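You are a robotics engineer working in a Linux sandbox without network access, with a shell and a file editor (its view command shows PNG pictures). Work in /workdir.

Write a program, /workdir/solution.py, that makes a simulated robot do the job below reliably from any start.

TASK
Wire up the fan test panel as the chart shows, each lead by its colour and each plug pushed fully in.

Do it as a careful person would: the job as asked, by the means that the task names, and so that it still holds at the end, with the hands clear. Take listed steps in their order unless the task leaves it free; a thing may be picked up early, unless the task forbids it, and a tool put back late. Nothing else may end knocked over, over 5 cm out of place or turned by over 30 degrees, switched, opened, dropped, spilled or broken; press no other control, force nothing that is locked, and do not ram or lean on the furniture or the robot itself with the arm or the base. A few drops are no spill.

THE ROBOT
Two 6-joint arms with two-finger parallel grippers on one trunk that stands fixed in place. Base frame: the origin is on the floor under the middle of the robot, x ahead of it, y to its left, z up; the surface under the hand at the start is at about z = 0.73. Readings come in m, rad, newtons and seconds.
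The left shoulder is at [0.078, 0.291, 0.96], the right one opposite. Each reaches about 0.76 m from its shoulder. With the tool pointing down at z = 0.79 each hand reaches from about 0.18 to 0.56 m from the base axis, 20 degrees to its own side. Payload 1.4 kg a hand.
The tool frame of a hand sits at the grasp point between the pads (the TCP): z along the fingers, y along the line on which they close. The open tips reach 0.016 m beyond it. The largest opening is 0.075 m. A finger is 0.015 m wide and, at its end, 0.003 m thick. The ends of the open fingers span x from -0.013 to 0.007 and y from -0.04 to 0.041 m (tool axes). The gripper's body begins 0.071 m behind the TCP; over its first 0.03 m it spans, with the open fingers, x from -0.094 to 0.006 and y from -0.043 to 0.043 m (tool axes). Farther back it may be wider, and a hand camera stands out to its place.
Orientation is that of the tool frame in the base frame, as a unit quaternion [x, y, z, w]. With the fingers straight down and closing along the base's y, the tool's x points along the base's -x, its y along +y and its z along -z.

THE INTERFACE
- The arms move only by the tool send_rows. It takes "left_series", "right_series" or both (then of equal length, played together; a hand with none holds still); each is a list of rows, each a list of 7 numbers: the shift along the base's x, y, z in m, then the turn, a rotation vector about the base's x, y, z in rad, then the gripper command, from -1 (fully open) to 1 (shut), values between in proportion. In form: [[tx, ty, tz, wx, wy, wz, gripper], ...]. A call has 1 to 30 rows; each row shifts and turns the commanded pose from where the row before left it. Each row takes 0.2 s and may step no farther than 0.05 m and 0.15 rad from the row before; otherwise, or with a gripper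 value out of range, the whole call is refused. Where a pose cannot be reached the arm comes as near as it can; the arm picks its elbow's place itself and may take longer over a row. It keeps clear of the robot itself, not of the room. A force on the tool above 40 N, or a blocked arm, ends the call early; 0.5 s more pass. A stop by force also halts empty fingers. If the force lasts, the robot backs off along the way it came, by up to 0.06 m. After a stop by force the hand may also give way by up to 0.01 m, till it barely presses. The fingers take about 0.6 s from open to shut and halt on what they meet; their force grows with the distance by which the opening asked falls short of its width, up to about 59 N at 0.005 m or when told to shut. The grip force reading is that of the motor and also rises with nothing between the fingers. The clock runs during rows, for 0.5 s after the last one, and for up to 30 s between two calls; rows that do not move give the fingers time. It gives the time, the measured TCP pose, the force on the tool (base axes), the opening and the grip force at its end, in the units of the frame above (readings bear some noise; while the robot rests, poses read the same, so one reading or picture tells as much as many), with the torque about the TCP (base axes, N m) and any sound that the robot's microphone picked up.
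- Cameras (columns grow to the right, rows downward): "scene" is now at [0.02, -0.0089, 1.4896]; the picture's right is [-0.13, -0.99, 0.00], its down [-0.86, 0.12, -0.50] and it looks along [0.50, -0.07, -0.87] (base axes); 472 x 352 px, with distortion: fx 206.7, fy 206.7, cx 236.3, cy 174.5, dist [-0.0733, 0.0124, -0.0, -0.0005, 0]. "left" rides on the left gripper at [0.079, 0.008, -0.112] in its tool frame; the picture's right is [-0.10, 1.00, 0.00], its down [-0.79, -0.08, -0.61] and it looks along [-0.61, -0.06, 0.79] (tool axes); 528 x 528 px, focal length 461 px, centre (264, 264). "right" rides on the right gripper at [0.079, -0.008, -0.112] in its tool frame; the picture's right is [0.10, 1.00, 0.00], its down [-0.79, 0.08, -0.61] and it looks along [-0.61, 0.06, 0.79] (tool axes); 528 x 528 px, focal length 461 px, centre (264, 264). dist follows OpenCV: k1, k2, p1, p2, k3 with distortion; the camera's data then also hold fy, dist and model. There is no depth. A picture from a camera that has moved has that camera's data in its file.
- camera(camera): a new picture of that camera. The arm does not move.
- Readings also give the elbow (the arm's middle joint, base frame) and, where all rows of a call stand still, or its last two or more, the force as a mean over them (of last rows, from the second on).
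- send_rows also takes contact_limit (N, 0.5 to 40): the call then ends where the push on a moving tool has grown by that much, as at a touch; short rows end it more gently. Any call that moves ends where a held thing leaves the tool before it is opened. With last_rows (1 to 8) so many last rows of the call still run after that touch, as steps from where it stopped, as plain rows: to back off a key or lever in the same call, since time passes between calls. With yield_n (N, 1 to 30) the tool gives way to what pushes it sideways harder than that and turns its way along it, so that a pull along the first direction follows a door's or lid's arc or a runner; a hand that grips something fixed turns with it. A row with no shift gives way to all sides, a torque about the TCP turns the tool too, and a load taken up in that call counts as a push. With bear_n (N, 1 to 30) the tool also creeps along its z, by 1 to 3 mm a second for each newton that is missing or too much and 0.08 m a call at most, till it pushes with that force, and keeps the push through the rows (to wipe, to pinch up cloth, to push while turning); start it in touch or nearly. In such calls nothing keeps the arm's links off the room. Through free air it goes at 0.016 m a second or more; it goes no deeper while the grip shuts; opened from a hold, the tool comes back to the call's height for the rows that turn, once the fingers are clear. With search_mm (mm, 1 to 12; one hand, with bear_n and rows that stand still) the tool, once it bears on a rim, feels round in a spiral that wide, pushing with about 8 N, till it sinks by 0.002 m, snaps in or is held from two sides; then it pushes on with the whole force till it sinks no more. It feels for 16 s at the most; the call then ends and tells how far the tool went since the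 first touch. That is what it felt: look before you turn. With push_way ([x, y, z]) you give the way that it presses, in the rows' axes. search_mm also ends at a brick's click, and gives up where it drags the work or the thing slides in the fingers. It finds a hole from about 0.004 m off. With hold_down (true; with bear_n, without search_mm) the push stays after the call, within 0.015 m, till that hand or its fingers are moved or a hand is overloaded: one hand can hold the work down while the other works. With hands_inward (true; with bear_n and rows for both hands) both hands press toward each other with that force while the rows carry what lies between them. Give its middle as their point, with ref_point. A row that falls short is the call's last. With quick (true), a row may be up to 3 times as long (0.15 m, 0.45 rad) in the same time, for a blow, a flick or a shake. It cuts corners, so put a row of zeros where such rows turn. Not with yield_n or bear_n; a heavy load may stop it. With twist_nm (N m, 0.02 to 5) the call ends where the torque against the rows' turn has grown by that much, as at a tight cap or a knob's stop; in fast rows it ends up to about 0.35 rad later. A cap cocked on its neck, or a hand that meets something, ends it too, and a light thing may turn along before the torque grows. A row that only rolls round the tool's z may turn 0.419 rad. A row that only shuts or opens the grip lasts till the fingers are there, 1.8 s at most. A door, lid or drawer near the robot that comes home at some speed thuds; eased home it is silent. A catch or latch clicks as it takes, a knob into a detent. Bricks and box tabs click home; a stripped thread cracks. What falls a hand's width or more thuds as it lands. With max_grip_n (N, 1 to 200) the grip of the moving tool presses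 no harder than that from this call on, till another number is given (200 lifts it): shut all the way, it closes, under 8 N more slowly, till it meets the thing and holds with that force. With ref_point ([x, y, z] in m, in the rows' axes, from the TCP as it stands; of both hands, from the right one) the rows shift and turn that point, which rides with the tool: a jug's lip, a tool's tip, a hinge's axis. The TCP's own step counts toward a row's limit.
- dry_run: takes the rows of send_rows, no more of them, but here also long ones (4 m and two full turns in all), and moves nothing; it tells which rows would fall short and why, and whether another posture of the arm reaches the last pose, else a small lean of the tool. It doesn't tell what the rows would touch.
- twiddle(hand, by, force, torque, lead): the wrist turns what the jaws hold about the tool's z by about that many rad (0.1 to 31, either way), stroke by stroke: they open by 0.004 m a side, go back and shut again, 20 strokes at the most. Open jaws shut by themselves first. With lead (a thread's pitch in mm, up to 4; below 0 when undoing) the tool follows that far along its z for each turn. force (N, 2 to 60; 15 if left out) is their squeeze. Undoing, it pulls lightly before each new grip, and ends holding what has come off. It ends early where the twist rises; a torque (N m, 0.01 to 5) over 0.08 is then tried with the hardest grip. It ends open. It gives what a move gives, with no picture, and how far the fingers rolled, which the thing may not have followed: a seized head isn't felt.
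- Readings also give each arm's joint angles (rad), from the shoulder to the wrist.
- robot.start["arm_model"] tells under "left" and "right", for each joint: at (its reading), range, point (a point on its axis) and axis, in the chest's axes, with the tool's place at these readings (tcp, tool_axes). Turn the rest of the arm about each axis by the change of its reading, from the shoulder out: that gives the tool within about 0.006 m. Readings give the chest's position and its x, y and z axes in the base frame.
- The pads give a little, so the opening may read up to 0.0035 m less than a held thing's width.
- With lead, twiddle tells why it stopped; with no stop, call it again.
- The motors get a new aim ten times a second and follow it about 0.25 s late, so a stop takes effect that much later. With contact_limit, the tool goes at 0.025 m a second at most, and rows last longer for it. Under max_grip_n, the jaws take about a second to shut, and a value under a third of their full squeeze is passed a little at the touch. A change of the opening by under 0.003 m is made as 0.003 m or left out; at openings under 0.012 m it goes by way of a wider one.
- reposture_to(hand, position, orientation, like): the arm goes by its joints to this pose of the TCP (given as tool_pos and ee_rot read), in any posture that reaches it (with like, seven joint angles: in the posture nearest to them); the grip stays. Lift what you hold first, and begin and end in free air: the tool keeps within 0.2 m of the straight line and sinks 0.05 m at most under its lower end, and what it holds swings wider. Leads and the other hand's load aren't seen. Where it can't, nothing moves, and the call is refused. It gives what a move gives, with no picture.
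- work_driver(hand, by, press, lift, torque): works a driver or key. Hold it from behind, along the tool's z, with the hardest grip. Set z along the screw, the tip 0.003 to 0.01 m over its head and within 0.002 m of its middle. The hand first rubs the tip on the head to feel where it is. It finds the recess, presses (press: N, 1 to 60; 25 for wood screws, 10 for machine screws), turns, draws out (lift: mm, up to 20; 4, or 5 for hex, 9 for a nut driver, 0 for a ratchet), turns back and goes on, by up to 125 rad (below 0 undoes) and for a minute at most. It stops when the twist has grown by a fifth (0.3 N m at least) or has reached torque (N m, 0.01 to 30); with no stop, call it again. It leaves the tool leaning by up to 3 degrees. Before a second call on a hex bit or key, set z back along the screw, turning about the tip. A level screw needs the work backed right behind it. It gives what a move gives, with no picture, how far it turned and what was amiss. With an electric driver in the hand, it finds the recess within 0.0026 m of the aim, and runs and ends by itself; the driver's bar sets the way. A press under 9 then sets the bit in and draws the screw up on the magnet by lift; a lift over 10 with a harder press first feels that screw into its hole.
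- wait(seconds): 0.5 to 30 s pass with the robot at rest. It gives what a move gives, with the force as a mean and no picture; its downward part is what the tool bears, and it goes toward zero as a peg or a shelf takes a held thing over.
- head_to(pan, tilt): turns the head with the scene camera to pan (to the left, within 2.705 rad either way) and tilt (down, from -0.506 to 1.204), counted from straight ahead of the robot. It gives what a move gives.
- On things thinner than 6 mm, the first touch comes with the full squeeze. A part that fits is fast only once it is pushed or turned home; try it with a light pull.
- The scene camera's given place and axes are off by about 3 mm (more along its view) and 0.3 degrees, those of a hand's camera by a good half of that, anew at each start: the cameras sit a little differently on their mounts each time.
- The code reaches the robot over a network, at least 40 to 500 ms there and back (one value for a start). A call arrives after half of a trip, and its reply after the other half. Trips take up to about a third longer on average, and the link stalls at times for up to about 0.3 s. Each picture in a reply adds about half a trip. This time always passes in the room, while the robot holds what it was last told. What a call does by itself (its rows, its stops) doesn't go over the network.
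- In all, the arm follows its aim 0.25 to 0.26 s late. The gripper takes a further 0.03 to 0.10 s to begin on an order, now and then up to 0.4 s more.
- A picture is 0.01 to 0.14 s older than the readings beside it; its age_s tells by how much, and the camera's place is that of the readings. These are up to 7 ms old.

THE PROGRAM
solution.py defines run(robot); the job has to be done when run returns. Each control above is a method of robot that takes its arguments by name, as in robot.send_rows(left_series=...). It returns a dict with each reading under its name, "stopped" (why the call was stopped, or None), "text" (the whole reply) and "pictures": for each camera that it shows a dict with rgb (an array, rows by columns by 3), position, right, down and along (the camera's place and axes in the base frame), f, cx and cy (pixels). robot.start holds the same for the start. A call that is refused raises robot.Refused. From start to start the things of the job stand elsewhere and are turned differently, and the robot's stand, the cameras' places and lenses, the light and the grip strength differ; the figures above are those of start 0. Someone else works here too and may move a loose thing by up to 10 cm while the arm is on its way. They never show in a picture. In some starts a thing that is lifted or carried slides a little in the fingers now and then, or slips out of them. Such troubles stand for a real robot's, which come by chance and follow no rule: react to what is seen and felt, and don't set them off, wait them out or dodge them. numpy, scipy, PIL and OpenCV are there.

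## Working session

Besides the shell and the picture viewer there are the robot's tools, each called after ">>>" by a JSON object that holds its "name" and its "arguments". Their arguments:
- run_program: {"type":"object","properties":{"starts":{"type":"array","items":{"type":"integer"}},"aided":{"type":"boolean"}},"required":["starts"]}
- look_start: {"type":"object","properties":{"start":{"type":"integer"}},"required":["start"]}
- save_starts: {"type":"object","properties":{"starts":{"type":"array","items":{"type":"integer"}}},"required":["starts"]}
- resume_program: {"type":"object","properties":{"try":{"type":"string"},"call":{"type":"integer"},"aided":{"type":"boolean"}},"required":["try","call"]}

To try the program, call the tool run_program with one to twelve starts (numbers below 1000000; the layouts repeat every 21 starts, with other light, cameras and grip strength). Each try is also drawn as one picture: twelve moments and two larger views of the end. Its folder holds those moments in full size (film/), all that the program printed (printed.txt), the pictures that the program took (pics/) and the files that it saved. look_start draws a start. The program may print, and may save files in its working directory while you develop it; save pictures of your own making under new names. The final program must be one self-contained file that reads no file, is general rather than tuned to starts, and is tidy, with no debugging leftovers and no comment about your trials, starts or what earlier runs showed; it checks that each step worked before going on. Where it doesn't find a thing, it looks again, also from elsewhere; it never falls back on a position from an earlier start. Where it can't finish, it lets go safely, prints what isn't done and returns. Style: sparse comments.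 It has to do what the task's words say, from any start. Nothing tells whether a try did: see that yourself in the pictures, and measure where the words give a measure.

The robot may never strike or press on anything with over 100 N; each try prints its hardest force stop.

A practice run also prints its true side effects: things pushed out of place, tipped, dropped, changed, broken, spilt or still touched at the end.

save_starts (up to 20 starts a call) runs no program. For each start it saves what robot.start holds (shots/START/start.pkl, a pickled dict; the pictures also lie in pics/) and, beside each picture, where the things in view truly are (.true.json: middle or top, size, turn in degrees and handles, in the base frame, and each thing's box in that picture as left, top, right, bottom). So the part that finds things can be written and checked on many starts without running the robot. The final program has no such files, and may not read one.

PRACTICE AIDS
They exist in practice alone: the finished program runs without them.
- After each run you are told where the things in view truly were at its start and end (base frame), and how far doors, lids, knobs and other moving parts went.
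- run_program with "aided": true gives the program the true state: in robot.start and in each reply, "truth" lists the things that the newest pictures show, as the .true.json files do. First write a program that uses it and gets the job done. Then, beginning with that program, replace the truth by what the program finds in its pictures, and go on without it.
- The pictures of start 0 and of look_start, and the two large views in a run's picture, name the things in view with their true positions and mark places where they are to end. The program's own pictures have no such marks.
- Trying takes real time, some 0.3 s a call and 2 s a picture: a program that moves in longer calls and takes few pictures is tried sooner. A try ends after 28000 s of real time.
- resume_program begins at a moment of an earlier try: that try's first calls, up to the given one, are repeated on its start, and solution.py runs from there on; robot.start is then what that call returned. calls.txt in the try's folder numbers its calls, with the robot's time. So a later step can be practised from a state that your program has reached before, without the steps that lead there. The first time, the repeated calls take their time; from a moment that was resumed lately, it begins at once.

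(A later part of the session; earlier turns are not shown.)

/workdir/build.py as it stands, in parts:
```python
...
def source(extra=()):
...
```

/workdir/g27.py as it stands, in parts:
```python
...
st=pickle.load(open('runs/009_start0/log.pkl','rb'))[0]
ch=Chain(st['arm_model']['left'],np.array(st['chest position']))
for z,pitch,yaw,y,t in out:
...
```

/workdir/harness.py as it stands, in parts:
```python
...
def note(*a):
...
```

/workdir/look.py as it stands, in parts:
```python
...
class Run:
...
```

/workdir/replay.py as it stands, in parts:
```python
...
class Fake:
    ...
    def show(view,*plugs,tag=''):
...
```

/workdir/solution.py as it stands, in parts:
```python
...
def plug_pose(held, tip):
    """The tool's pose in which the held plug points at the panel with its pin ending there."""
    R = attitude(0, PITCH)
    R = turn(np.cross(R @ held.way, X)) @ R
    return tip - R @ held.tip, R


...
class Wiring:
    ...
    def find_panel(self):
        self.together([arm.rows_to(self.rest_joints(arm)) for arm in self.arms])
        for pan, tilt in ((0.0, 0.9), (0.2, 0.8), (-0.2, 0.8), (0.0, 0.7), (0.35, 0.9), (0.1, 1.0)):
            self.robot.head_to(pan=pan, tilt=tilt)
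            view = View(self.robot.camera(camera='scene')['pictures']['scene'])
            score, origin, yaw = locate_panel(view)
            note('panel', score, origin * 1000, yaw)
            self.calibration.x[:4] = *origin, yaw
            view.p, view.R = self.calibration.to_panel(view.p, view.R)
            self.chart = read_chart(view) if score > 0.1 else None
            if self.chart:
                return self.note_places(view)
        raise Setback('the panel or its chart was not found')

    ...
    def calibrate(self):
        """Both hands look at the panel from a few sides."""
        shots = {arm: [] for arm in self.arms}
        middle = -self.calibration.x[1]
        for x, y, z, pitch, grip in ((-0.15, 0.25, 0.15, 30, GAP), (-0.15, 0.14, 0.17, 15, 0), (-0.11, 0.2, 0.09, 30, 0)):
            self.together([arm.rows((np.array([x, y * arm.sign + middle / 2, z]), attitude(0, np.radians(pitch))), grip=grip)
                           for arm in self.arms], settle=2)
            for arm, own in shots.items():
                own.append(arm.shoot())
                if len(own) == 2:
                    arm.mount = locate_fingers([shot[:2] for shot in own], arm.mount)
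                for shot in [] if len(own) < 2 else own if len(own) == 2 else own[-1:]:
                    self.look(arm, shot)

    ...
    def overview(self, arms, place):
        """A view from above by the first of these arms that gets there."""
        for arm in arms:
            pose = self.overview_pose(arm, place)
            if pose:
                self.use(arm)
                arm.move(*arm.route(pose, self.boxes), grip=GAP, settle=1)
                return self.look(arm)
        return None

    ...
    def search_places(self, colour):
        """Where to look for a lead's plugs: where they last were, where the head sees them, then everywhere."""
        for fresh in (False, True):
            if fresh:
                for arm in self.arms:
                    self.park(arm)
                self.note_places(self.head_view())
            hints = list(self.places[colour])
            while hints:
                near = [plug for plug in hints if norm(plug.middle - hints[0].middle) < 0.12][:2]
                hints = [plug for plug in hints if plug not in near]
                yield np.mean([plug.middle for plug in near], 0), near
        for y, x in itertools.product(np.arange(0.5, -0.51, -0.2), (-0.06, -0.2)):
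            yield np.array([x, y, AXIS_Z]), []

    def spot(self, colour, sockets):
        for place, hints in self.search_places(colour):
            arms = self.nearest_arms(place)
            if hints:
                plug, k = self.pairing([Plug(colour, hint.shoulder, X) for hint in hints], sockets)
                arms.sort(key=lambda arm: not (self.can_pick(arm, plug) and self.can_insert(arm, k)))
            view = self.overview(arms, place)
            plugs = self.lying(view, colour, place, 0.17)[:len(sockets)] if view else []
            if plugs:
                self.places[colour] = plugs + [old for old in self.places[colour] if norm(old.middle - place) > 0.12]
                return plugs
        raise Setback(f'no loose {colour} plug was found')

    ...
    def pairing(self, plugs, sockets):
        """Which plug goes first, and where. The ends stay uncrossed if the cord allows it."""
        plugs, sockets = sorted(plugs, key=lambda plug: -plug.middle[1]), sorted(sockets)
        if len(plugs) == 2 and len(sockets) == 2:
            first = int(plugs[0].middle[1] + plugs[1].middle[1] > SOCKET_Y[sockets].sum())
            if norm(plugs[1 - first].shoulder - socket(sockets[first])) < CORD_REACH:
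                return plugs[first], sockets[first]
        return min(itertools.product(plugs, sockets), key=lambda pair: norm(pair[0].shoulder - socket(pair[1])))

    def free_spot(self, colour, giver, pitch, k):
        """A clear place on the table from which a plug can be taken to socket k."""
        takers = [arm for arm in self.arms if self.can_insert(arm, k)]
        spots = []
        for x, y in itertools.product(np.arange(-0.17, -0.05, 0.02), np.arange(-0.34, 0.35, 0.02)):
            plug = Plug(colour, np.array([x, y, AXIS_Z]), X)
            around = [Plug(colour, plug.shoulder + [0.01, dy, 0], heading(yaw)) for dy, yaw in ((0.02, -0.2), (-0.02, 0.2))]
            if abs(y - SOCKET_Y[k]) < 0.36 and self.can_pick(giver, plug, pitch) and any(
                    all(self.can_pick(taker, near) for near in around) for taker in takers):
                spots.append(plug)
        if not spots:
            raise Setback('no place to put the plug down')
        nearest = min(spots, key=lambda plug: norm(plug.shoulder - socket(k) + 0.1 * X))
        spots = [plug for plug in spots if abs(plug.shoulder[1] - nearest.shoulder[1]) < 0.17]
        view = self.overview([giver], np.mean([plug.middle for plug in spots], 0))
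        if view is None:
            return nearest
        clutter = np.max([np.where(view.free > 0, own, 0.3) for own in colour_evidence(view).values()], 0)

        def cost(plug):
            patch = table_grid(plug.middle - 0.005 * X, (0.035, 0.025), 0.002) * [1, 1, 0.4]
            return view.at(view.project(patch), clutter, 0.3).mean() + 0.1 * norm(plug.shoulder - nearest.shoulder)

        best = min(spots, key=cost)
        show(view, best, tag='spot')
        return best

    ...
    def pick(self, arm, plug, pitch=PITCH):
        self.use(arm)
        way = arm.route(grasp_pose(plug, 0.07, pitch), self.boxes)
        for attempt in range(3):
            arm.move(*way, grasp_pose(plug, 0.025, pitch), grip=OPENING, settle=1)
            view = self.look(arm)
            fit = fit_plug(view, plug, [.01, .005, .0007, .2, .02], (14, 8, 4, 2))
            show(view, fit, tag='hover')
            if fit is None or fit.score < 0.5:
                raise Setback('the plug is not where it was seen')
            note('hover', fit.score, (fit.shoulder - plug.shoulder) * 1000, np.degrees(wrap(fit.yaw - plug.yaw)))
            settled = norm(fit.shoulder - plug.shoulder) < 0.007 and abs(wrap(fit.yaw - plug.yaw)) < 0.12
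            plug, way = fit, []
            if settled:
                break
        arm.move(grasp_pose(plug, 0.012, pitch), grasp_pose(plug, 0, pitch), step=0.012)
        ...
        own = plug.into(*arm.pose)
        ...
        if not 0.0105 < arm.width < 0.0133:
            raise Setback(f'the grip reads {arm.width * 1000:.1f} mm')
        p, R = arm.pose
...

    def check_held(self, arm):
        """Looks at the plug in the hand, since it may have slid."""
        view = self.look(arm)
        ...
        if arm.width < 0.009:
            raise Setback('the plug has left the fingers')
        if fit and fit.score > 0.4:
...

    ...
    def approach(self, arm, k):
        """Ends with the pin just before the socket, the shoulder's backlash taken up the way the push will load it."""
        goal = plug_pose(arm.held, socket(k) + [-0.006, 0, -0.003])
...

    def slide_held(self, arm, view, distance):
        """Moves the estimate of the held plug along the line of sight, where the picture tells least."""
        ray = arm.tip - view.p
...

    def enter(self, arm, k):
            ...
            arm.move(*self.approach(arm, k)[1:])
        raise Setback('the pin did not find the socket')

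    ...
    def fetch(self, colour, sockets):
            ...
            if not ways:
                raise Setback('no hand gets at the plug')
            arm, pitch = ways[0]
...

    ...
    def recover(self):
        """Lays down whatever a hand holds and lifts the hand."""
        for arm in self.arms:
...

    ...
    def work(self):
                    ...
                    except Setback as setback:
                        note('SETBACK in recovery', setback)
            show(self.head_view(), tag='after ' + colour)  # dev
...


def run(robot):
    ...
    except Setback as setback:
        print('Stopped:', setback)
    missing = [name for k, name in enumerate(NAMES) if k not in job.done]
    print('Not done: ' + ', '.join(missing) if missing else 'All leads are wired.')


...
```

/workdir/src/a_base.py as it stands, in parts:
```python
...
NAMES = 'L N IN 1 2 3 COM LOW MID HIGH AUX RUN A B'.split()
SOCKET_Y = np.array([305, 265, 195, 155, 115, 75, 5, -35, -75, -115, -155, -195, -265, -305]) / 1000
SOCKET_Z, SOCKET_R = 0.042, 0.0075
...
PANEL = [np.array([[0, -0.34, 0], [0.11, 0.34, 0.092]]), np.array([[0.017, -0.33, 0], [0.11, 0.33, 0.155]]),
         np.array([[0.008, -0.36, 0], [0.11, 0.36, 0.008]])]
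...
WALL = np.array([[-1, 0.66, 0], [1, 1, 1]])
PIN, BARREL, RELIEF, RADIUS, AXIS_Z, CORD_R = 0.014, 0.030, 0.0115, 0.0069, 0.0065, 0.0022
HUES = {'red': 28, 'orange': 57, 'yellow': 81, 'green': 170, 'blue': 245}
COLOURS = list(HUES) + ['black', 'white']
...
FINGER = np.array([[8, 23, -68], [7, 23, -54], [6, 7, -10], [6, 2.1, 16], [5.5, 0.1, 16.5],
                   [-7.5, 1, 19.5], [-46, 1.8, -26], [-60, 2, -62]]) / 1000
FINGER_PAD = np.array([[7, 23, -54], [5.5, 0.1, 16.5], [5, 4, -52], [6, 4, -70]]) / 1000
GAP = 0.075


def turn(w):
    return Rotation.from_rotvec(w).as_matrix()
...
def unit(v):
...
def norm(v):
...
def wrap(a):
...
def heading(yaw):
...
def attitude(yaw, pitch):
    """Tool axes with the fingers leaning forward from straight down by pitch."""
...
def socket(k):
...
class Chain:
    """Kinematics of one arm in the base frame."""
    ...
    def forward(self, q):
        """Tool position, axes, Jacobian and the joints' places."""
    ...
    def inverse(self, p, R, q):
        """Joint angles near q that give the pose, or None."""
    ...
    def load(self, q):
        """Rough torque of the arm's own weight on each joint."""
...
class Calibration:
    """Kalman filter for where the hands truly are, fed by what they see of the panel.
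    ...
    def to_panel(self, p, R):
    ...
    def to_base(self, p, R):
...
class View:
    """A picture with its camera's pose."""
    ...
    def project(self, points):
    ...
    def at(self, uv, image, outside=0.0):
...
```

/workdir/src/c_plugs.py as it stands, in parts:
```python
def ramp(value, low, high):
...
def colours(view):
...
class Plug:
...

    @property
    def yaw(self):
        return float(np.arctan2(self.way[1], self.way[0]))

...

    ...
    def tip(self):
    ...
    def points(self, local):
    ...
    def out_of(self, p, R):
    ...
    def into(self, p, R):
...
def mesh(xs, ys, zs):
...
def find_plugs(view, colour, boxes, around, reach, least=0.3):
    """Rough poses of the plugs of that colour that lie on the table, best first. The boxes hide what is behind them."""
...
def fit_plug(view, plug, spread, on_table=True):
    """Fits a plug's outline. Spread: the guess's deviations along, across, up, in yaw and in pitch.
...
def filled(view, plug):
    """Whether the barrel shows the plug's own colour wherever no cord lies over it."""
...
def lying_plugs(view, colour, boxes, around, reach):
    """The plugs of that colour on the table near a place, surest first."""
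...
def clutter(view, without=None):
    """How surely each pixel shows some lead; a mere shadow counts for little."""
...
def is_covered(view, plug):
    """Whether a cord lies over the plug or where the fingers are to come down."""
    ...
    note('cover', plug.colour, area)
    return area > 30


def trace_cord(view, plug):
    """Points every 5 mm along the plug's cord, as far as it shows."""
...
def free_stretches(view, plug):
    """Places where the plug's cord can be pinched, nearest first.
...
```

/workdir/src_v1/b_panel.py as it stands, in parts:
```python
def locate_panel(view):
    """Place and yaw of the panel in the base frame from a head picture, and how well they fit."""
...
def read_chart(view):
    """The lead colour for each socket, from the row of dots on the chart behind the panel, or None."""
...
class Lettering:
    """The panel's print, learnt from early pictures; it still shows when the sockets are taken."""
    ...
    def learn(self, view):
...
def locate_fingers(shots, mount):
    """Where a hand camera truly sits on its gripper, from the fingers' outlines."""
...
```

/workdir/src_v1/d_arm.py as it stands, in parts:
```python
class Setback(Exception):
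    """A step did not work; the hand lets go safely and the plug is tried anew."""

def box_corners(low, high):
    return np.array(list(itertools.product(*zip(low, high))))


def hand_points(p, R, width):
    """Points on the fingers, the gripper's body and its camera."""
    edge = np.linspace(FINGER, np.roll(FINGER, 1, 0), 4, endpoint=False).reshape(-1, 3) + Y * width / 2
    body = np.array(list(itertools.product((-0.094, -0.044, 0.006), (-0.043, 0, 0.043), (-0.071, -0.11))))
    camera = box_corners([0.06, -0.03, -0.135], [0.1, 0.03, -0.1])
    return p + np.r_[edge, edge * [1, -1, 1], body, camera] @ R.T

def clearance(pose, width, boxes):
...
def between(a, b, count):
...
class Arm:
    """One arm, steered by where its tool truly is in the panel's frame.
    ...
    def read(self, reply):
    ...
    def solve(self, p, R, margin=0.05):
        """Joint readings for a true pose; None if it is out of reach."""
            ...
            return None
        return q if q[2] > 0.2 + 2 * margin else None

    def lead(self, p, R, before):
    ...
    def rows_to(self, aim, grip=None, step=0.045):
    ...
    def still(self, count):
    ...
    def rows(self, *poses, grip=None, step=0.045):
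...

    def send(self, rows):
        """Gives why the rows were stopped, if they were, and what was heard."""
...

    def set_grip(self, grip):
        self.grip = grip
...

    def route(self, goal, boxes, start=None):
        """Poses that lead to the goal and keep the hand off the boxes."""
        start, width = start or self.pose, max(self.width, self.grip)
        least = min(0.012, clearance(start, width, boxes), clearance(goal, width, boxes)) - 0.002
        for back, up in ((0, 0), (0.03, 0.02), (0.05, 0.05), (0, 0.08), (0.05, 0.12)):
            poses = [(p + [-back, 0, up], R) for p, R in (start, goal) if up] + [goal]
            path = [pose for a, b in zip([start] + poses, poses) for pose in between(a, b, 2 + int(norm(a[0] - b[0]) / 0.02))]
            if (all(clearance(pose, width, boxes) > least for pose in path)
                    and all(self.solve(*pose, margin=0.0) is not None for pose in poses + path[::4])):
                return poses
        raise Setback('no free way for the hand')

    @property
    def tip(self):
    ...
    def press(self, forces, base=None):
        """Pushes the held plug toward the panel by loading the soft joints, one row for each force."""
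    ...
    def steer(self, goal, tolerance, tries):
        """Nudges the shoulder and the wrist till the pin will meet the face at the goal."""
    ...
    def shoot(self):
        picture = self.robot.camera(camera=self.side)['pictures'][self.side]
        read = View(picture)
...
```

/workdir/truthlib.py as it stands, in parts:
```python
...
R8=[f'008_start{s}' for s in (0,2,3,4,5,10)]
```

View /workdir/v/a.png

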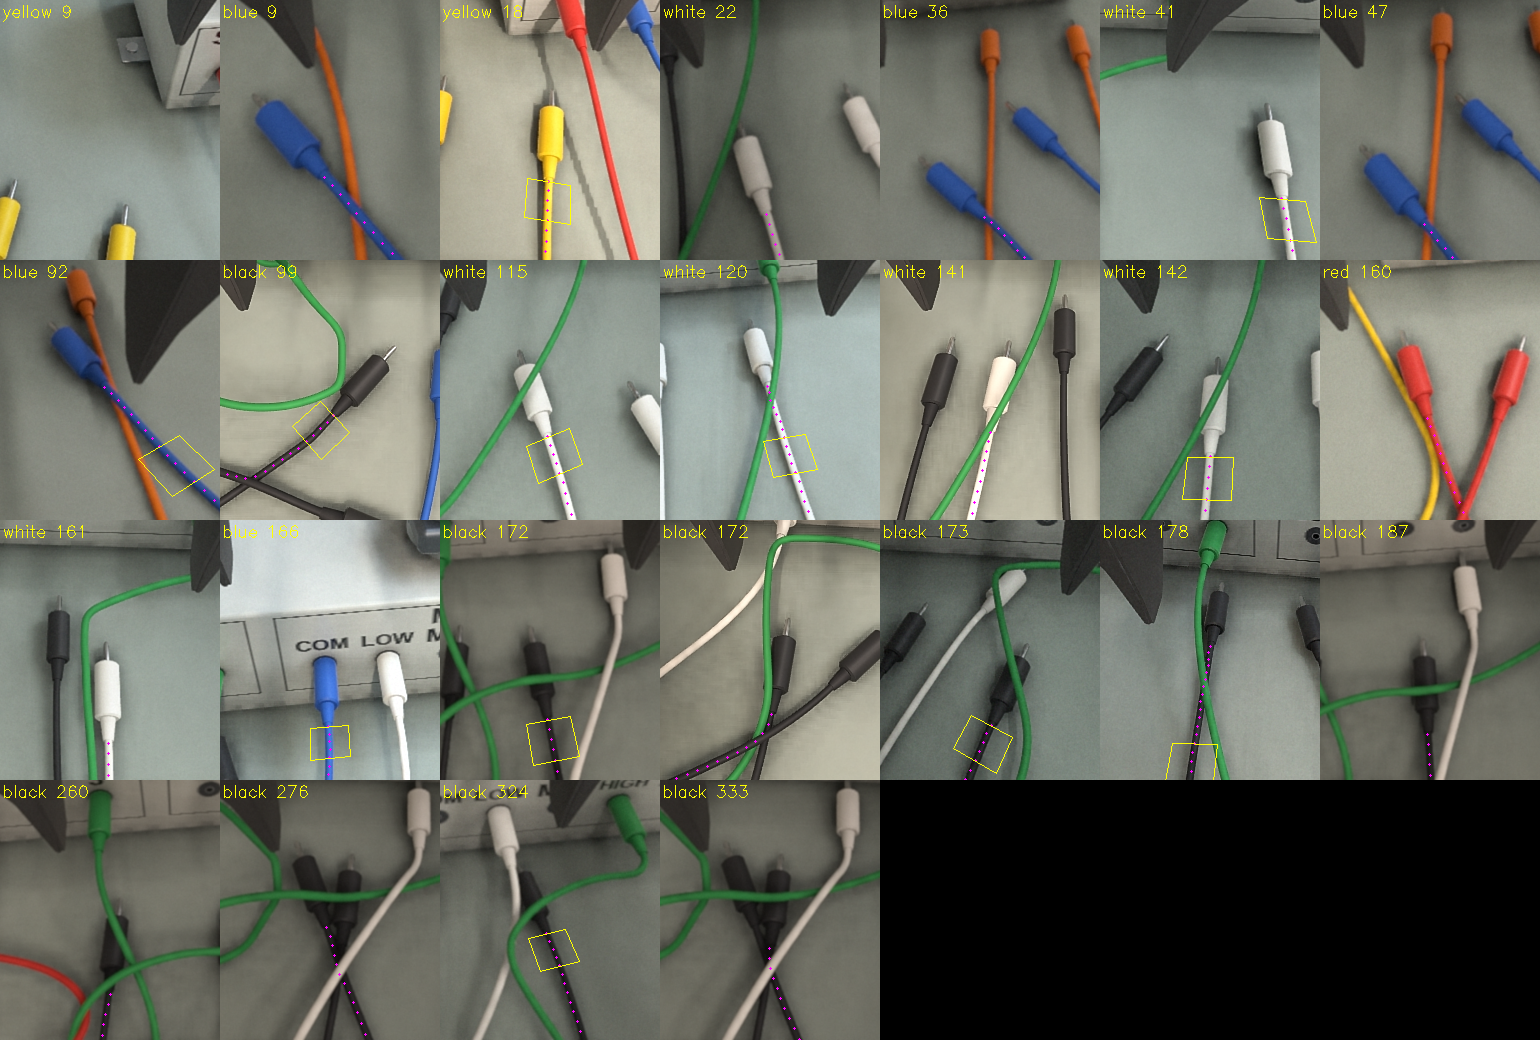

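```bash
cd /workdir && sed -i 's/return area > 30/return area > 55/' src/c_plugs.py && python3 - <<'E'
s=open('src/d_arm.py').read()
s=s.replace('''        return q if q[2] > 0.2 + 2 * margin else None
''','''        tcp, tool = self.chain.forward(q)[:2]
        camera = tcp + tool @ CAMERA_BACK
        over_stand = camera[2] > 0.93 and norm((camera - self.chain.points[0])[:2]) > 0.125 + margin / 10
        return q if q[2] > 0.2 + 2 * margin and (over_stand or camera[0] > STAND_X + margin / 10) else None
''')
a,b=s.index("    def send(self, rows):"),s.index("    def set_grip(")
s=s[:a]+'''    def resync(self):
        """After a stop or a shortfall the aim is unknown, so it is set to where the arm is."""
        self.aim, self.push = self.q, np.zeros(6)
        p, R = self.chain.forward(self.q)[:2]
        try:
            self.read(self.robot.reposture_to(hand=self.side, position=p.tolist(), like=np.insert(self.q, 2, 0).tolist(),
                                              orientation=Rotation.from_matrix(R).as_quat().tolist()))
        except self.robot.Refused:
            pass

    def take_in(self, reply):
        """Gives what went wrong in a call, if anything."""
        self.read(reply)
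        trouble = reply['stopped'] or ('the arm fell short' if 'out of reach' in reply['text'] else None)
        if trouble:
            note('TROUBLE', trouble, [line for line in reply['text'].split('\\n') if 'out of reach' in line])
            self.resync()
        return trouble

    def send(self, rows):
        """Gives what went wrong, if anything, and what was heard."""
        heard = ''
        for k in range(0, len(rows), 30):
            reply = self.robot.send_rows(**{self.side + '_series': rows[k:k + 30]})
            heard += str(reply.get('heard', ''))
            trouble = self.take_in(reply)
            if trouble:
                break
        note('     ', self.side, 'at', self.pose[0] * 1000, 'lag', self.lag * 1000, 'F', self.force, 'w', self.width * 1000, heard)
        return trouble, heard

    def move(self, *poses, grip=None, step=0.045, settle=0):
        trouble, _ = self.send(self.rows(*poses, grip=grip, step=step) + self.still(settle))
        if trouble:
            raise Setback(trouble)

    def reach(self, *poses, step=0.045):
        """Like move, but makes up for what the soft joints leave over at the last pose."""
        self.move(*poses, step=step)
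        for _ in range(2):
            note('reached', (self.pose[0] - poses[-1][0]) * 1000)
            if norm(self.pose[0] - poses[-1][0]) > 0.003:
                self.move(poses[-1])

    def reaches(self, *poses, margin=0.08):
        return all(self.solve(*pose, margin=margin) is not None for pose in poses)

'''+s[b:]
a,b=s.index("    def route("),s.index("    @property\n    def tip(self)")
s=s[:a]+'''    def route(self, goal, boxes, start=None):
        """Poses that lead to the goal and keep the hand off the boxes."""
        start, width = start or self.pose, max(self.width, self.grip)
        least = min(0.012, clearance(start, width, boxes), clearance(goal, width, boxes)) - 0.002
        shoulder = self.calibration.to_panel(self.chain.points[0], np.eye(3))[0]
        for inward, (back, up) in itertools.product((0, 0.05), ((0, 0), (0.03, 0.02), (0.05, 0.05), (0, 0.08), (0.05, 0.12))):
            poses = [(p + [-back, inward * np.sign(shoulder[1] - p[1]), up], R) for p, R in (start, goal) if up] + [goal]
            path = [pose for a, b in zip([start] + poses, poses) for pose in between(a, b, 2 + int(norm(a[0] - b[0]) / 0.02))]
            if all(clearance(pose, width, boxes) > least for pose in path) and self.reaches(*poses, *path[2::3], margin=0.0):
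                return poses
        raise Setback('no free way for the hand')

'''+s[b:]
s=s.replace('''def box_corners(low, high):
    return np.array(list(itertools.product(*zip(low, high))))


''','').replace("""    body = np.array(list(itertools.product((-0.094, -0.044, 0.006), (-0.043, 0, 0.043), (-0.071, -0.11))))
    camera = box_corners([0.06, -0.03, -0.135], [0.1, 0.03, -0.1])
""","""    body = mesh((-0.094, -0.044, 0.006), (-0.043, 0, 0.043), (-0.071, -0.11)).reshape(-1, 3)
    camera = mesh((0.06, 0.1), (-0.03, 0.03), (-0.135, -0.1)).reshape(-1, 3)
""")
open('src/d_arm.py','w').write(s)
s=open('src/a_base.py').read()
s=s.replace("GAP = 0.075\n","""GAP = 0.075
# The back of a hand camera, in tool axes, has to stay ahead of the robot's stand or above it.
CAMERA_BACK, STAND_X = np.array([0.1, 0, -0.12]), 0.178
""")
open('src/a_base.py','w').write(s)
E
cat > src/e_task.py <<'E'
PITCH = np.radians(34)
OPENING = 0.026
CARRY_Z = 0.085
CORD_REACH = 0.3
TOUCH = 2.5
# A plug jams when its tail rides high, and the wrist gives that way under the push.
NOSE_UP = unit(X + 0.03 * Z)


class Hold:
    """A way for an arm to hold a lead: by the barrel, or by the cord at a length behind the shoulder."""

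    def __init__(self, arm, pitch=PITCH, length=None, flip=0.0):
        self.arm, self.pitch, self.length, self.flip = arm, pitch, length, flip
        self.opening = 0.016 if length else OPENING

    def pose(self, plug, up=0.0, back=0.0):
        R = attitude(plug.yaw + self.flip, self.pitch)
        if self.length:
            p = plug.shoulder - heading(plug.yaw) * (self.length + back) - R @ (FINGER[4] + FINGER[5]) / 2
            return np.r_[p[:2], 0.0165 + up], R
        p = plug.shoulder - heading(plug.yaw) * (0.032 - 0.02 * (PITCH - self.pitch) + back)
        return np.r_[p[:2], 0.017 + 0.004 * (PITCH - self.pitch) + up], R

    @property
    def hanging(self):
        """How high the hand has to rise for the plug to come clear of the other leads."""
        return self.length + PIN if self.length else CARRY_Z - 0.017

    def laying(self, plug):
        """Poses that lay the held plug down there; a hanging one touches first and is drawn back."""
        if self.length:
            return [self.pose(plug, self.hanging * t + 0.003, -0.01 - 0.6 * self.length * t) for t in (1, 0.5, 0)] + [self.pose(plug, 0.003)]
        return [self.pose(plug, up) for up in (self.hanging, 0.03, 0.001)]

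    def fits(self, plug, boxes):
        return (clearance(self.pose(plug), self.opening, boxes) > 0.004
                and self.arm.reaches(self.pose(plug), self.pose(plug, self.hanging)))


def plug_pose(held, tip):
    """The tool's pose in which the held plug points at the panel with its pin ending there."""
    R = attitude(0, PITCH)
    R = turn(np.cross(R @ held.way, NOSE_UP)) @ R
    return tip - R @ held.tip, R


def plug_box(k):
    return socket(k) + np.array([[-BARREL - RELIEF, -0.008, -0.008], [0, 0.008, 0.008]])


def hindrance(sockets, plugs):
    """How much a lead wired to these sockets would lie in the way of another's loose plugs."""
    middle, half = SOCKET_Y[sockets].mean(), abs(np.diff(SOCKET_Y[sockets])[0]) / 2
    angles = np.linspace(0, np.pi, 40)
    loop = np.c_[-0.03 - np.sqrt(max(0.19 ** 2 - half ** 2, 0.001)) * np.sin(angles), middle + half * np.cos(angles)]
    apart = [np.linalg.norm(loop - plug.middle[:2], axis=1).min() for plug in plugs]
    return sum(np.exp(-(own / 0.03) ** 2) + 0.3 * (abs(plug.middle[1] - middle) < half) for own, plug in zip(apart, plugs))


class Bench:
    """What the robot knows of the panel and the leads, and how it looks for more."""

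    def __init__(self, robot):
        self.robot = robot
        chest = np.array(robot.start['chest position'])
        chains = {side: Chain(robot.start['arm_model'][side], chest) for side in ('left', 'right')}
        self.calibration = Calibration(chains)
        self.arms = [Arm(robot, side, chain, self.calibration) for side, chain in chains.items()]
        self.lettering = Lettering()
        self.chart = None
        self.taken, self.done = set(), set()
        self.places, self.tried = {}, []

    @property
    def boxes(self):
        return PANEL + [WALL] + [plug_box(k) for k in self.taken]

    def sockets(self, colour):
        return [k for k, own in enumerate(self.chart) if own == colour]

    def together(self, rows, settle=0):
        count = max(map(len, rows)) + settle
        reply = self.robot.send_rows(**{arm.side + '_series': own + arm.still(count - len(own))
                                        for arm, own in zip(self.arms, rows)})
        for arm in self.arms:
            arm.take_in(reply)

    def rest_joints(self, arm):
        return arm.chain.inverse(np.array([0.27, 0.47 * arm.sign, 1.02]), attitude(0, 0.25), arm.chain.at)

    def park(self, arm):
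        if not arm.parked:
            goal = self.calibration.pose(arm.side, self.rest_joints(arm), np.zeros(2))
            arm.move(*arm.route(goal, self.boxes))
            arm.parked = True

    def use(self, arm):
        for other in self.arms:
            if other is not arm:
                self.park(other)

    def nearest_arms(self, place):
        side = self.calibration.to_base(place, np.eye(3))[0][1]
        return sorted(self.arms, key=lambda arm: -arm.sign * side)

    def head_view(self):
        view = View(self.robot.camera(camera='scene')['pictures']['scene'])
        view.p, view.R = self.calibration.to_panel(view.p, view.R)
        return view

    def find_panel(self):
        self.together([arm.rows_to(self.rest_joints(arm)) for arm in self.arms])
        for pan, tilt in ((0.0, 0.9), (0.2, 0.8), (-0.2, 0.8), (0.0, 0.7), (0.35, 0.9), (0.1, 1.0)):
            self.robot.head_to(pan=pan, tilt=tilt)
            view = View(self.robot.camera(camera='scene')['pictures']['scene'])
            score, origin, yaw = locate_panel(view)
            note('panel', score, origin * 1000, yaw)
            self.calibration.x[:4] = *origin, yaw
            view.p, view.R = self.calibration.to_panel(view.p, view.R)
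            self.chart = read_chart(view) if score > 0.1 else None
            if self.chart:
                return self.note_places(view)
        raise Setback('the panel or its chart was not found')

    def note_places(self, view):
        """Rough places of the loose plugs from a head picture; the table's rim and the robot's shadows count for less."""
        for arm in self.arms:
            hand = view.project(hand_points(*arm.pose, arm.width)).astype(np.int32)
            cv2.fillConvexPoly(view.free, cv2.convexHull(hand), 0)
        for colour in {self.chart[k] for k in range(len(NAMES)) if k not in self.taken}:
            plugs = find_plugs(view, colour, self.boxes, (-0.1, 0.03), (0.2, 0.54))
            for plug in plugs:
                plug.score *= ramp(abs(plug.middle[1]), 0.7, 0.4) * ramp(plug.middle[0], -0.4, -0.18)
            self.places[colour] = sorted(plugs, key=lambda plug: -plug.score)[:4]
            note(colour, *[np.r_[plug.middle[:2] * 1000, np.degrees(plug.yaw), plug.score] for plug in self.places[colour]])
        show(view, *[plug for plugs in self.places.values() for plug in plugs[:2]], tag='scene')

    def calibrate(self):
        """Both hands look at the panel from a few sides."""
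        shots = {arm: [] for arm in self.arms}
        middle = -self.calibration.x[1]
        for x, y, z, pitch, grip in ((-0.15, 0.25, 0.15, 30, GAP), (-0.15, 0.14, 0.17, 15, 0), (-0.11, 0.2, 0.09, 30, 0)):
            self.together([arm.rows((np.array([x, y * arm.sign + middle / 2, z]), attitude(0, np.radians(pitch))), grip=grip)
                           for arm in self.arms], settle=2)
            for arm, own in shots.items():
                own.append(arm.shoot())
                if len(own) == 2:
                    arm.mount = locate_fingers([shot[:2] for shot in own], arm.mount)
                for shot in [] if len(own) < 2 else own if len(own) == 2 else own[-1:]:
                    self.look(arm, shot)

    def look(self, arm, shot=None):
        view = arm.look(self.lettering, shot)
        if view.registered and len(view.empty) >= 3 and not self.taken and not arm.held:
            self.lettering.learn(view)
        show(view)
        return view

    def overview_pose(self, arm, place):
        out = self.calibration.to_base(place, np.eye(3))[0] - arm.chain.points[0]
        for share, pitch, back in itertools.product((0, 0.5, 1), (0, 10, 20), (0.06, 0.02, 0.1, -0.02)):
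            yaw = share * np.arctan2(out[1], out[0])
            p = place - heading(yaw) * (back + 0.003 * pitch)
            pose = np.array([min(p[0], -0.1), min(p[1], 0.55), 0.165]), attitude(yaw, np.radians(pitch))
            if arm.reaches(pose) and clearance(pose, GAP, self.boxes) > 0.015:
                return pose
        return None

    def overview(self, arms, place):
        """A view from above by the first of these arms that gets there."""
        for arm in arms:
            pose = self.overview_pose(arm, place)
            if pose:
                self.use(arm)
                arm.move(*arm.route(pose, self.boxes), grip=GAP, settle=1)
                return self.look(arm)
        return None

    def tries_at(self, plug):
        return sum(old.colour == plug.colour and norm(old.middle - plug.middle) < 0.015 for old in self.tried)

    def search_places(self, colour):
        """Where to look for a lead's plugs: where they last were, where the head sees them, then everywhere."""
        for fresh in (False, True):
            if fresh:
                for arm in self.arms:
                    self.park(arm)
                self.note_places(self.head_view())
            hints = list(self.places[colour])
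            while hints:
                near = [plug for plug in hints if norm(plug.middle - hints[0].middle) < 0.12][:2]
                hints = [plug for plug in hints if plug not in near]
                yield np.mean([plug.middle for plug in near], 0), near
        for y, x in itertools.product(np.arange(0.5, -0.51, -0.125), (-0.06, -0.22)):
            yield np.array([x, y, AXIS_Z]), []

    def socket_gaps(self, view, sockets):
        """For each of these sockets in full view, how far its plug stands off the face; infinite if it is empty."""
        gaps = {}
        for k in sockets if view.registered else []:
            if k in view.empty:
                gaps[k] = np.inf
            elif (view.at(view.project(socket(k) - np.outer([0, 0.02, 0.04], X)), view.free) > 0.99).all():
                fit = fit_plug(view, Plug(self.chart[k], socket(k) - 0.002 * X, X), [0.004, 0.0004, 0.0004, 0.02, 0.02], False)
                if fit and fit.score > 0.7:
                    gaps[k] = -fit.shoulder[0]
        note('gaps', {NAMES[k]: round(gap * 1000, 1) for k, gap in gaps.items()})
        return gaps


class Wiring(Bench):
    # Planning

    def order(self):
        """The leads in the order in which their cords come to lie least on loose plugs."""
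        cost = {(a, b): hindrance(self.sockets(a), self.places[b][:2]) for a, b in itertools.permutations(COLOURS, 2)}
        return min(itertools.permutations(COLOURS), key=lambda order: sum(cost[pair] for pair in itertools.combinations(order, 2)))

    def can_insert(self, arm, k):
        return arm.reaches(*((socket(k) + [x, 0, 0.01], attitude(0, PITCH)) for x in (-0.028, -0.072)), margin=0.12)

    def inserting_hold(self, plug, k):
        """A hold by which one arm can take the plug straight to the socket, if there is one."""
        for arm in sorted(self.nearest_arms((plug.middle + socket(k)) / 2), key=lambda arm: arm.parked):
            if self.can_insert(arm, k) and Hold(arm).fits(plug, self.boxes):
                return Hold(arm)
        return None

    def pairing(self, plugs, sockets):
        """Which plug goes first, and where. The ends stay uncrossed if the cord allows it."""
        plugs, sockets = sorted(plugs, key=lambda plug: -plug.middle[1]), sorted(sockets)
        if len(plugs) == 2 and len(sockets) == 2:
            first = int(plugs[0].middle[1] + plugs[1].middle[1] > SOCKET_Y[sockets].sum())
            if norm(plugs[1 - first].shoulder - socket(sockets[first])) < CORD_REACH:
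                return plugs[first], sockets[first]
        return min(itertools.product(plugs, sockets), key=lambda pair: norm(pair[0].shoulder - socket(pair[1])))

    def spot(self, colour, sockets):
        """A view with loose plugs of that colour in it, and those plugs."""
        for place, hints in self.search_places(colour):
            arms = self.nearest_arms(place)
            if hints:
                plug, k = self.pairing([Plug(colour, hint.shoulder, X) for hint in hints], sockets)
                hold = self.inserting_hold(plug, k)
                arms.sort(key=lambda arm: not hold or arm is not hold.arm)
            view = self.overview(arms, place + Y * 0.03 * ((len(self.tried) + 1) % 3 - 1) * bool(hints and self.tries_at(hints[0])))
            plugs = lying_plugs(view, colour, self.boxes, place, 0.17) if view else []
            note('found', *[np.r_[plug.middle * 1000, np.degrees(plug.yaw), plug.score] for plug in plugs])
            show(view, *plugs, tag='lying ' + colour) if view else None  # dev
            plugs = [plug for plug in plugs if self.tries_at(plug) < 4 and plug.score > 0.7 * plugs[0].score][:len(sockets)]
            if plugs:
                self.places[colour] = plugs + [old for old in self.places[colour] if norm(old.middle - place) > 0.12]
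                return view, plugs
        self.tried = []
        raise Setback(f'no loose {colour} plug was found')

    def free_spot(self, plug, k, hold):
        """A clear place on the table where the hold can lay the plug, and from which it can be taken to socket k."""
        yaw = np.sign(plug.yaw) * 1.3 if hold.flip else 0.0
        mates = [socket(m) for m in self.sockets(plug.colour) if m in self.taken or m == k]
        spots = [Plug(plug.colour, p, heading(yaw)) for p in mesh(np.arange(-0.17, -0.05, 0.02), np.arange(-0.42, 0.43, 0.02), AXIS_Z).reshape(-1, 3)
                 if all(norm(p - mate) < CORD_REACH + 0.04 for mate in mates)]
        spots = [spot for spot in spots if hold.arm.reaches(*hold.laying(spot)[::len(hold.laying(spot)) - 1]) and hold.fits(spot, self.boxes)]
        handy = [spot for spot in spots if all(self.inserting_hold(Plug(plug.colour, spot.shoulder + [dx, dy, 0], heading(yaw)), k)
                                               for dx, dy, yaw in ((0.01, 0.02, -0.2), (-0.01, -0.02, 0.2)))]
        if not spots:
            raise Setback('no place to put the plug down')
        target = (plug.shoulder + socket(k) - 0.1 * X) / 2
        nearest = min(handy or spots, key=lambda spot: norm(spot.shoulder - target))
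        spots = [spot for spot in handy or spots if abs(spot.shoulder[1] - nearest.shoulder[1]) < 0.14]
        view = self.overview([hold.arm], np.mean([spot.middle for spot in spots], 0))
        if view is None:
            return nearest
        lead = np.where(view.free > 0, clutter(view), 0.2)

        def cost(spot):
            patch = view.project(spot.points(mesh(np.arange(-0.05, 0.02, 0.002), np.arange(-0.028, 0.029, 0.002), -0.003)))
            return view.at(patch, lead, 0.2).mean() + 0.1 * norm(spot.shoulder - nearest.shoulder)

        best = min(spots, key=cost)
        show(view, best, tag='spot')
        return best

    def cord_hold(self, view, plug):
        """A hold on the plug's cord where that lies free, and the plug as if the cord were straight from there."""
        for again in (False, True):
            if again:
                place = trace_cord(view, plug)[-1]
                view = self.overview(self.nearest_arms(place), place) or view
            for (length, straight), flip in ((stretch, flip) for flip in (0.0, np.pi) for stretch in free_stretches(view, plug)):
                for arm, pitch in itertools.product(self.nearest_arms(plug.middle), (0.23, 0.0)):
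                    hold = Hold(arm, pitch, length, flip)
                    if hold.fits(straight, self.boxes):
                        show(view, plug, straight, tag='cord')
                        return hold, straight
        return None

    # Handling

    def pick(self, hold, plug):
        arm = hold.arm
        self.use(arm)
        way = arm.route(hold.pose(plug, 0.065), self.boxes)
        for _ in range(3):
            arm.move(*way, hold.pose(plug, 0.025), grip=OPENING, settle=1)
            view = self.look(arm)
            fit = fit_plug(view, plug, [0.003 if view.registered else 0.005, 0.004, 0.0007, 0.1, 0.02])
            show(view, fit, tag='hover')
            if fit is None or fit.score < (0.45 if plug.colour in HUES else 0.2) or not filled(view, fit):
                raise Setback('the plug is not where it was seen')
            note('hover', fit.score, (fit.shoulder - plug.shoulder) * 1000, np.degrees(wrap(fit.yaw - plug.yaw)))
            settled = norm(fit.shoulder - plug.shoulder) < 0.007 and abs(wrap(fit.yaw - plug.yaw)) < 0.12
            plug, way = fit, []
            if settled:
                break
        arm.reach(hold.pose(plug, 0.012), hold.pose(plug), step=0.012)
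        own = plug.into(*arm.pose)
        arm.set_grip(0)
        arm.held = arm.grasped = Plug(plug.colour, own.shoulder * [1, 0, 1], unit(own.way * [1, 0, 1]))
        if not 0.0105 < arm.width < 0.0133:
            raise Setback(f'the grip reads {arm.width * 1000:.1f} mm')
        back = next((back for back in (0.025, 0.012) if arm.reaches(hold.pose(plug, 0, back), hold.pose(plug, hold.hanging, back))), 0)
        arm.move(hold.pose(plug, 0.008, back), hold.pose(plug, hold.hanging, back), step=0.025)
        self.check_held(arm)

    def pinch(self, hold, plug):
        """Takes the cord and draws its plug out from under whatever lies on it."""
        arm = hold.arm
        self.use(arm)
        arm.move(*arm.route(hold.pose(plug, 0.065), self.boxes), hold.pose(plug, 0.03), grip=hold.opening, settle=1)
        view = self.look(arm)
        across = np.arange(-0.008, 0.0081, 0.0005)
        patch = plug.points(mesh(np.linspace(-0.006, 0.006, 5) - hold.length, across, 0))
        profile = gaussian_filter1d(view.at(view.project(patch), colours(view).of[plug.colour] * view.free).mean(0)[:, 0], 3)
        show(view, plug, tag='hover cord')
        note('cord', profile.max(), across[profile.argmax()] * 1000)
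        if profile.max() < 0.4:
            raise Setback('the cord is not where it was seen')
        plug = Plug(plug.colour, plug.points(Y * across[np.argmax(profile - 20 * abs(across))]), plug.way)
        arm.reach(hold.pose(plug, 0.012), hold.pose(plug), step=0.012)
        arm.set_grip(0)
        note('pinched', arm.width * 1000)
        if not 0.001 < arm.width < 0.006:
            raise Setback(f'the grip on the cord reads {arm.width * 1000:.1f} mm')
        back = next((back for back in (0.06, 0.04, 0.02) if arm.reaches(hold.pose(plug, 0.01, back), hold.pose(plug, hold.hanging, back))), 0)
        arm.move(hold.pose(plug, 0.012, back), hold.pose(plug, hold.hanging, back), step=0.02)
        show(self.look(arm), tag='drawn')  # dev
        if arm.width < 0.001:
            raise Setback('the cord has left the fingers')

    def check_held(self, arm):
        """Looks at the plug in the hand, since it may have slid."""
        view = self.look(arm)
        if arm.width < 0.009:
            raise Setback('the plug has left the fingers')
        guess = arm.grasped.out_of(*view.tool)
        fit = fit_plug(view, guess, [0.0012, 0.0005, 0.0012, 0.01, 0.02], False)
        wide = fit_plug(view, guess, [0.003, 0.0005, 0.004, 0.01, 0.12], False)
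        note('fits', fit and fit.score, wide and wide.score, wide and (wide.tip - guess.tip) * 1000)
        if wide and wide.score > max(0.5, fit.score + 0.25 if fit else 0):
            fit, arm.grasped = wide, wide.into(*view.tool)
            note('SLID', (wide.tip - guess.tip) * 1000)
        show(view, fit, tag='held')
        if fit and fit.score > 0.35:
            arm.held = fit.into(*view.tool)
        note('held', arm.held.shoulder * 1000, arm.held.way, 'tip', arm.tip * 1000)
        return view

    def carry(self, arm, goal):
        """Poses that take what the hand holds over the wired leads to above the goal, clear of the sockets."""
        p, R = arm.pose
        start, above = ((np.array([min(p[0], -0.1), p[1], max(p[2], CARRY_Z)]), R) for p, R in ((p, R), goal))
        start = start if arm.reaches(start, margin=0.0) else (p, R)
        return [start] + arm.route(above if arm.reaches(above, margin=0.0) else goal, self.boxes, start)

    def put_down(self, hold, spot):
        poses = hold.laying(spot)
        hold.arm.move(*self.carry(hold.arm, poses[0]), *poses, step=0.03)
        self.let_go(hold.arm)
        self.places[spot.colour].insert(0, spot)

    def let_go(self, arm):
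        """Opens the fingers and draws them off by the first way that is within reach."""
        p, R = arm.pose
        arm.held, arm.push = None, np.zeros(6)
        arm.send(arm.rows_to(arm.q, grip=OPENING - 0.002) + arm.still(2))
        inward = 0.03 * np.sign(self.calibration.to_panel(arm.chain.points[0], R)[0][1] - p[1])
        for back, aside in ((1, 0), (0, 0), (1, inward)):
            poses = (p + R @ [0.008, 0, -0.02] * [back, back, 1], R), (np.r_[p[:2] + [-0.02 * back, aside], max(p[2], 0.05) + 0.045], R)
            if arm.reaches(*poses, margin=0.0):
                return arm.move(*poses, step=0.025)

    def approach(self, arm, k):
        """Ends with the pin just before the socket, the shoulder's backlash taken up the way the push will load it."""
        goal = plug_pose(arm.held, socket(k) + [-0.006, 0, -0.003])
        out = self.calibration.to_base(*goal)[0] - arm.chain.points[0]
        side = np.sign(out[1])
        return [(goal[0] + [-0.03, 0.005 * side, 0.01], goal[1]), (goal[0] + [-0.008, 0.004 * side, 0], goal[1]), goal]

    def slide_held(self, arm, view, distance):
        """Moves the estimate of the held plug along the line of sight, where the picture tells least."""
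        ray = arm.tip - view.p
        shift = (ray / ray[0] * distance) @ arm.pose[1]
        arm.held, arm.grasped = (Plug(plug.colour, plug.shoulder + shift, plug.way) for plug in (arm.held, arm.grasped))

    def enter(self, arm, k):
        """Gets the pin into the socket's mouth. Tells whether it has snapped home already."""
        poses = self.approach(arm, k)
        arm.move(*self.carry(arm, poses[0]), *poses, step=0.03)
        for offset in ([0, 0], [0, 0], [0, 1.8], [0, -1.8], [1.8, 0], [-1.8, 0]):
            goal = socket(k) + np.r_[0, offset] / 1000
            self.check_held(arm)
            if abs((attitude(0, PITCH) @ arm.held.way)[2]) > 0.25:
                raise Setback('the plug has turned in the fingers')
            arm.steer(goal, 0.0007, 3)
            arm.press([TOUCH])
            view = self.check_held(arm)
            if arm.tip[0] < -0.0015:
                arm.press([2 * TOUCH, 2 * TOUCH, TOUCH])
                self.slide_held(arm, view, max(0.0, -arm.tip[0]))
            arm.steer(goal, 0.0008, 3)
            touched = arm.tip[0]
            _, heard = arm.press([7, 12, 13, 7, TOUCH])
            note('test', 'touched', touched * 1000, 'tip', (arm.tip - socket(k)) * 1000, heard)
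            if 'snap' in heard or arm.tip[0] > min(touched + 0.0035, 0.0065):
                return 'snap' in heard
            self.slide_held(arm, view, float(np.clip(0.0005 - touched, -0.002, 0.002)))
            arm.move(*self.approach(arm, k)[1:])
        raise Setback('the pin did not find the socket')

    def seat(self, arm, k, forces=(21, 24, 27, 30, 34, 34, 38)):
        """Pushes harder and harder till the plug snaps home, each time with less load across it."""
        relief = np.array([0, 0, -0.001])
        for force in forces:
            base = arm.lead(*plug_pose(arm.held, socket(k) + relief + X * min(arm.tip[0], PIN)), arm.q)[0]
            _, heard = arm.press([*np.arange(8, force, 6), force, force, force, *np.arange(force - 8, 0, -8), 1], base)
            off = arm.tip - socket(k)
            note('seat', force, 'tip', off * 1000, heard)
            if 'snap' in heard:
                return True
            if off[0] < 0.003 or norm(off[1:]) > 0.009:
                break
            relief = np.clip(relief - 0.7 * off * [0, 1, 1], -0.006, 0.006)
        return False

    def insert(self, arm, k):
        snapped = self.enter(arm, k) or self.seat(arm, k)
        note('RESULT', NAMES[k], snapped)
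        if not snapped and arm.tip[0] < 0.007:
            raise Setback('the plug did not go in')
        self.taken.add(k)
        if snapped:
            self.done.add(k)
        self.let_go(arm)

    def push_home(self, k, gap):
        """Takes a plug that sticks in its socket and pushes it again."""
        arm = next(arm for arm in self.nearest_arms(socket(k)) if self.can_insert(arm, k))
        plug = Plug(self.chart[k], socket(k) - X * gap, X)
        p, R = Hold(arm).pose(plug, SOCKET_Z - AXIS_Z)
        self.use(arm)
        arm.move(*arm.route((p + [-0.02, 0, 0.045], R), self.boxes), grip=OPENING - 0.002, settle=1)
        self.look(arm)
        arm.reach((p + R @ [0.008, 0, -0.02], R), (p, R), step=0.015)
        own = plug.into(*arm.pose)
        arm.set_grip(0)
        arm.held = arm.grasped = Plug(plug.colour, own.shoulder * [1, 0, 1], own.way)
        if arm.width > 0.009 and self.seat(arm, k, (24, 30, 34)):
            self.done.add(k)
        self.let_go(arm)

    def advance(self, colour, sockets):
        """One step with a lead: a plug goes into its socket, or to a place from which it can."""
        view, plugs = self.spot(colour, sockets)
        plug, k = self.pairing(plugs, sockets)
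        if self.laid and self.laid[1] in sockets:
            plug, k = next(((plug, self.laid[1]) for plug in plugs if norm(plug.middle - self.laid[0].middle) < 0.05), (plug, k))
        by_cord = is_covered(view, plug) != (self.tries_at(plug) >= 2)
        note('PLAN', colour, NAMES[k], plug.shoulder * 1000, np.degrees(plug.yaw), 'by cord' * by_cord, 'try', self.tries_at(plug))
        self.tried.append(plug)
        direct, self.laid = self.inserting_hold(plug, k), None
        holds = [Hold(arm, pitch) for pitch in (PITCH, 0.25, 0.0) for arm in self.nearest_arms(plug.middle)]
        hold = direct or next((hold for hold in holds if hold.fits(plug, self.boxes)), None)
        hold, held = (self.cord_hold(view, plug) if by_cord or not hold else None) or (hold, plug)
        if not hold:
            raise Setback('no hand gets at the plug')
        spot = None if hold is direct else self.free_spot(plug, k, hold)
        (self.pinch if hold.length else self.pick)(hold, held)
        self.places[colour].remove(plug)
        if spot:
            note('MOVE', colour, 'by cord' if hold.length else 'by barrel', spot.shoulder * 1000)
            self.put_down(hold, spot)
            self.laid = spot, k
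        else:
            self.insert(hold.arm, k)

    def recover(self):
        """Lays down whatever a hand holds and lifts the hand."""
        for arm in self.arms:
            p, R = arm.pose
            if arm.grip == 0 and arm.width > 0.001 and p[2] > 0.03:
                for x in (min(p[0], -0.12), -0.1, p[0]):
                    poses = (np.r_[x, p[1:]], R), (np.r_[x, p[1], 0.021], R)
                    if arm.reaches(*poses, margin=0.0):
                        arm.send(arm.rows(*poses, step=0.03))
                        break
            if arm.held:
                self.places[arm.held.colour].insert(0, arm.held.out_of(*arm.pose))
            if arm.pose[0][2] < 0.08:
                self.let_go(arm)
            arm.held = None

    def attempt(self, step, *arguments):
        try:
            return step(*arguments)
        except Setback as setback:
            note('SETBACK', setback)
        try:
            self.recover()
        except Setback as setback:
            note('SETBACK in recovery', setback)

    def inspect(self):
        """Looks at every plug in the panel; one that has come out is wired anew, one that stands off is pushed again."""
        gaps = {}
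        for k in sorted(self.taken):
            for aside in (0.02, -0.02, 0.05):
                if k not in gaps:
                    place = socket(k) - 0.04 * X - aside * Y
                    view = self.attempt(self.overview, self.nearest_arms(place), place)
                    gaps = {**(self.socket_gaps(view, self.taken) if view else {}), **gaps}
                    show(view, tag='inspect') if view else None  # dev
        for k in sorted(self.taken):
            if gaps.get(k) == np.inf:
                self.taken.discard(k)
                self.done.discard(k)
            elif gaps.get(k, 0) > 0.0015 or k not in self.done:
                self.done.discard(k)
                note('PUSH AGAIN', NAMES[k], gaps.get(k))
                self.attempt(self.push_home, k, max(gaps.get(k, 0.003), 0))

    def work(self):
        self.find_panel()
        self.calibrate()
        self.laid = None
        order = self.order()
        note('ORDER', order)
        for _ in range(3):
            for colour in order:
                for _ in range(10):
                    sockets = [k for k in self.sockets(colour) if k not in self.taken]
                    if sockets:
                        self.attempt(self.advance, colour, sockets)
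            self.inspect()
            if len(self.done) == len(NAMES):
                break
        for arm in self.arms:
            self.attempt(self.park, arm)
        show(self.head_view(), tag='end')  # dev


def run(robot):
    job = Wiring(robot)
    try:
        job.work()
    except Setback as setback:
        print('Stopped:', setback)
    missing = [name for k, name in enumerate(NAMES) if k not in job.done]
    print('Not done: ' + ', '.join(missing) if missing else 'All leads are wired.')
E
python3 build.py && cat > g37.py <<'E'
from truthlib import *
import time
for n in R8:
    r=Run(n); rb=Fake(r.d); G2=load(build.source(),rb,True); job=G2['Wiring'](rb)
    job.find_panel(); o=job.order()
    cost={(a,b):G2['hindrance'](job.sockets(a),job.places[b][:2]) for a,b in itertools.permutations(COLOURS,2)}
    print(n,o,{a[:3]+'>'+b[:3]:round(float(cost[a,b]),1) for a,b in itertools.combinations(o,2) if cost[a,b]>.25})
job.overview=lambda *a:None
t=time.time(); p=job.places['blue'][0]; print(p.shoulder,job.free_spot(p,1,G2['Hold'](job.arms[1])).shoulder,time.time()-t)
t=time.time(); print(job.free_spot(p,6,G2['Hold'](job.arms[1],.23,.07)).shoulder,time.time()-t)
E
python3 g37.py
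```

```text
1709 lines
008_start0 ('green', 'red', 'blue', 'black', 'white', 'orange', 'yellow') {'gre>bla': 0.9, 'gre>whi': 1.3, 'blu>bla': 1.0}
008_start2 ('black', 'green', 'red', 'white', 'yellow', 'blue', 'orange') {'bla>blu': 1.9, 'gre>whi': 1.5}
008_start3 ('green', 'red', 'white', 'blue', 'orange', 'black', 'yellow') {'gre>whi': 1.1, 'gre>bla': 0.6, 'whi>bla': 1.0, 'blu>bla': 1.2}
008_start4 ('black', 'green', 'white', 'yellow', 'red', 'blue', 'orange') {'bla>blu': 1.9, 'gre>whi': 1.4}
008_start5 ('black', 'green', 'red', 'white', 'yellow', 'blue', 'orange') {'bla>blu': 2.2, 'gre>whi': 1.3, 'red>yel': 0.3}
008_start10 ('red', 'blue', 'black', 'green', 'white', 'orange', 'yellow') {'red>yel': 0.5, 'blu>gre': 0.7, 'gre>whi': 1.1}
[-0.08 -0.19  0.01] [-0.09  0.04  0.01] 1.3476686477661133
[-0.09 -0.1   0.01] 2.1230130195617676
```

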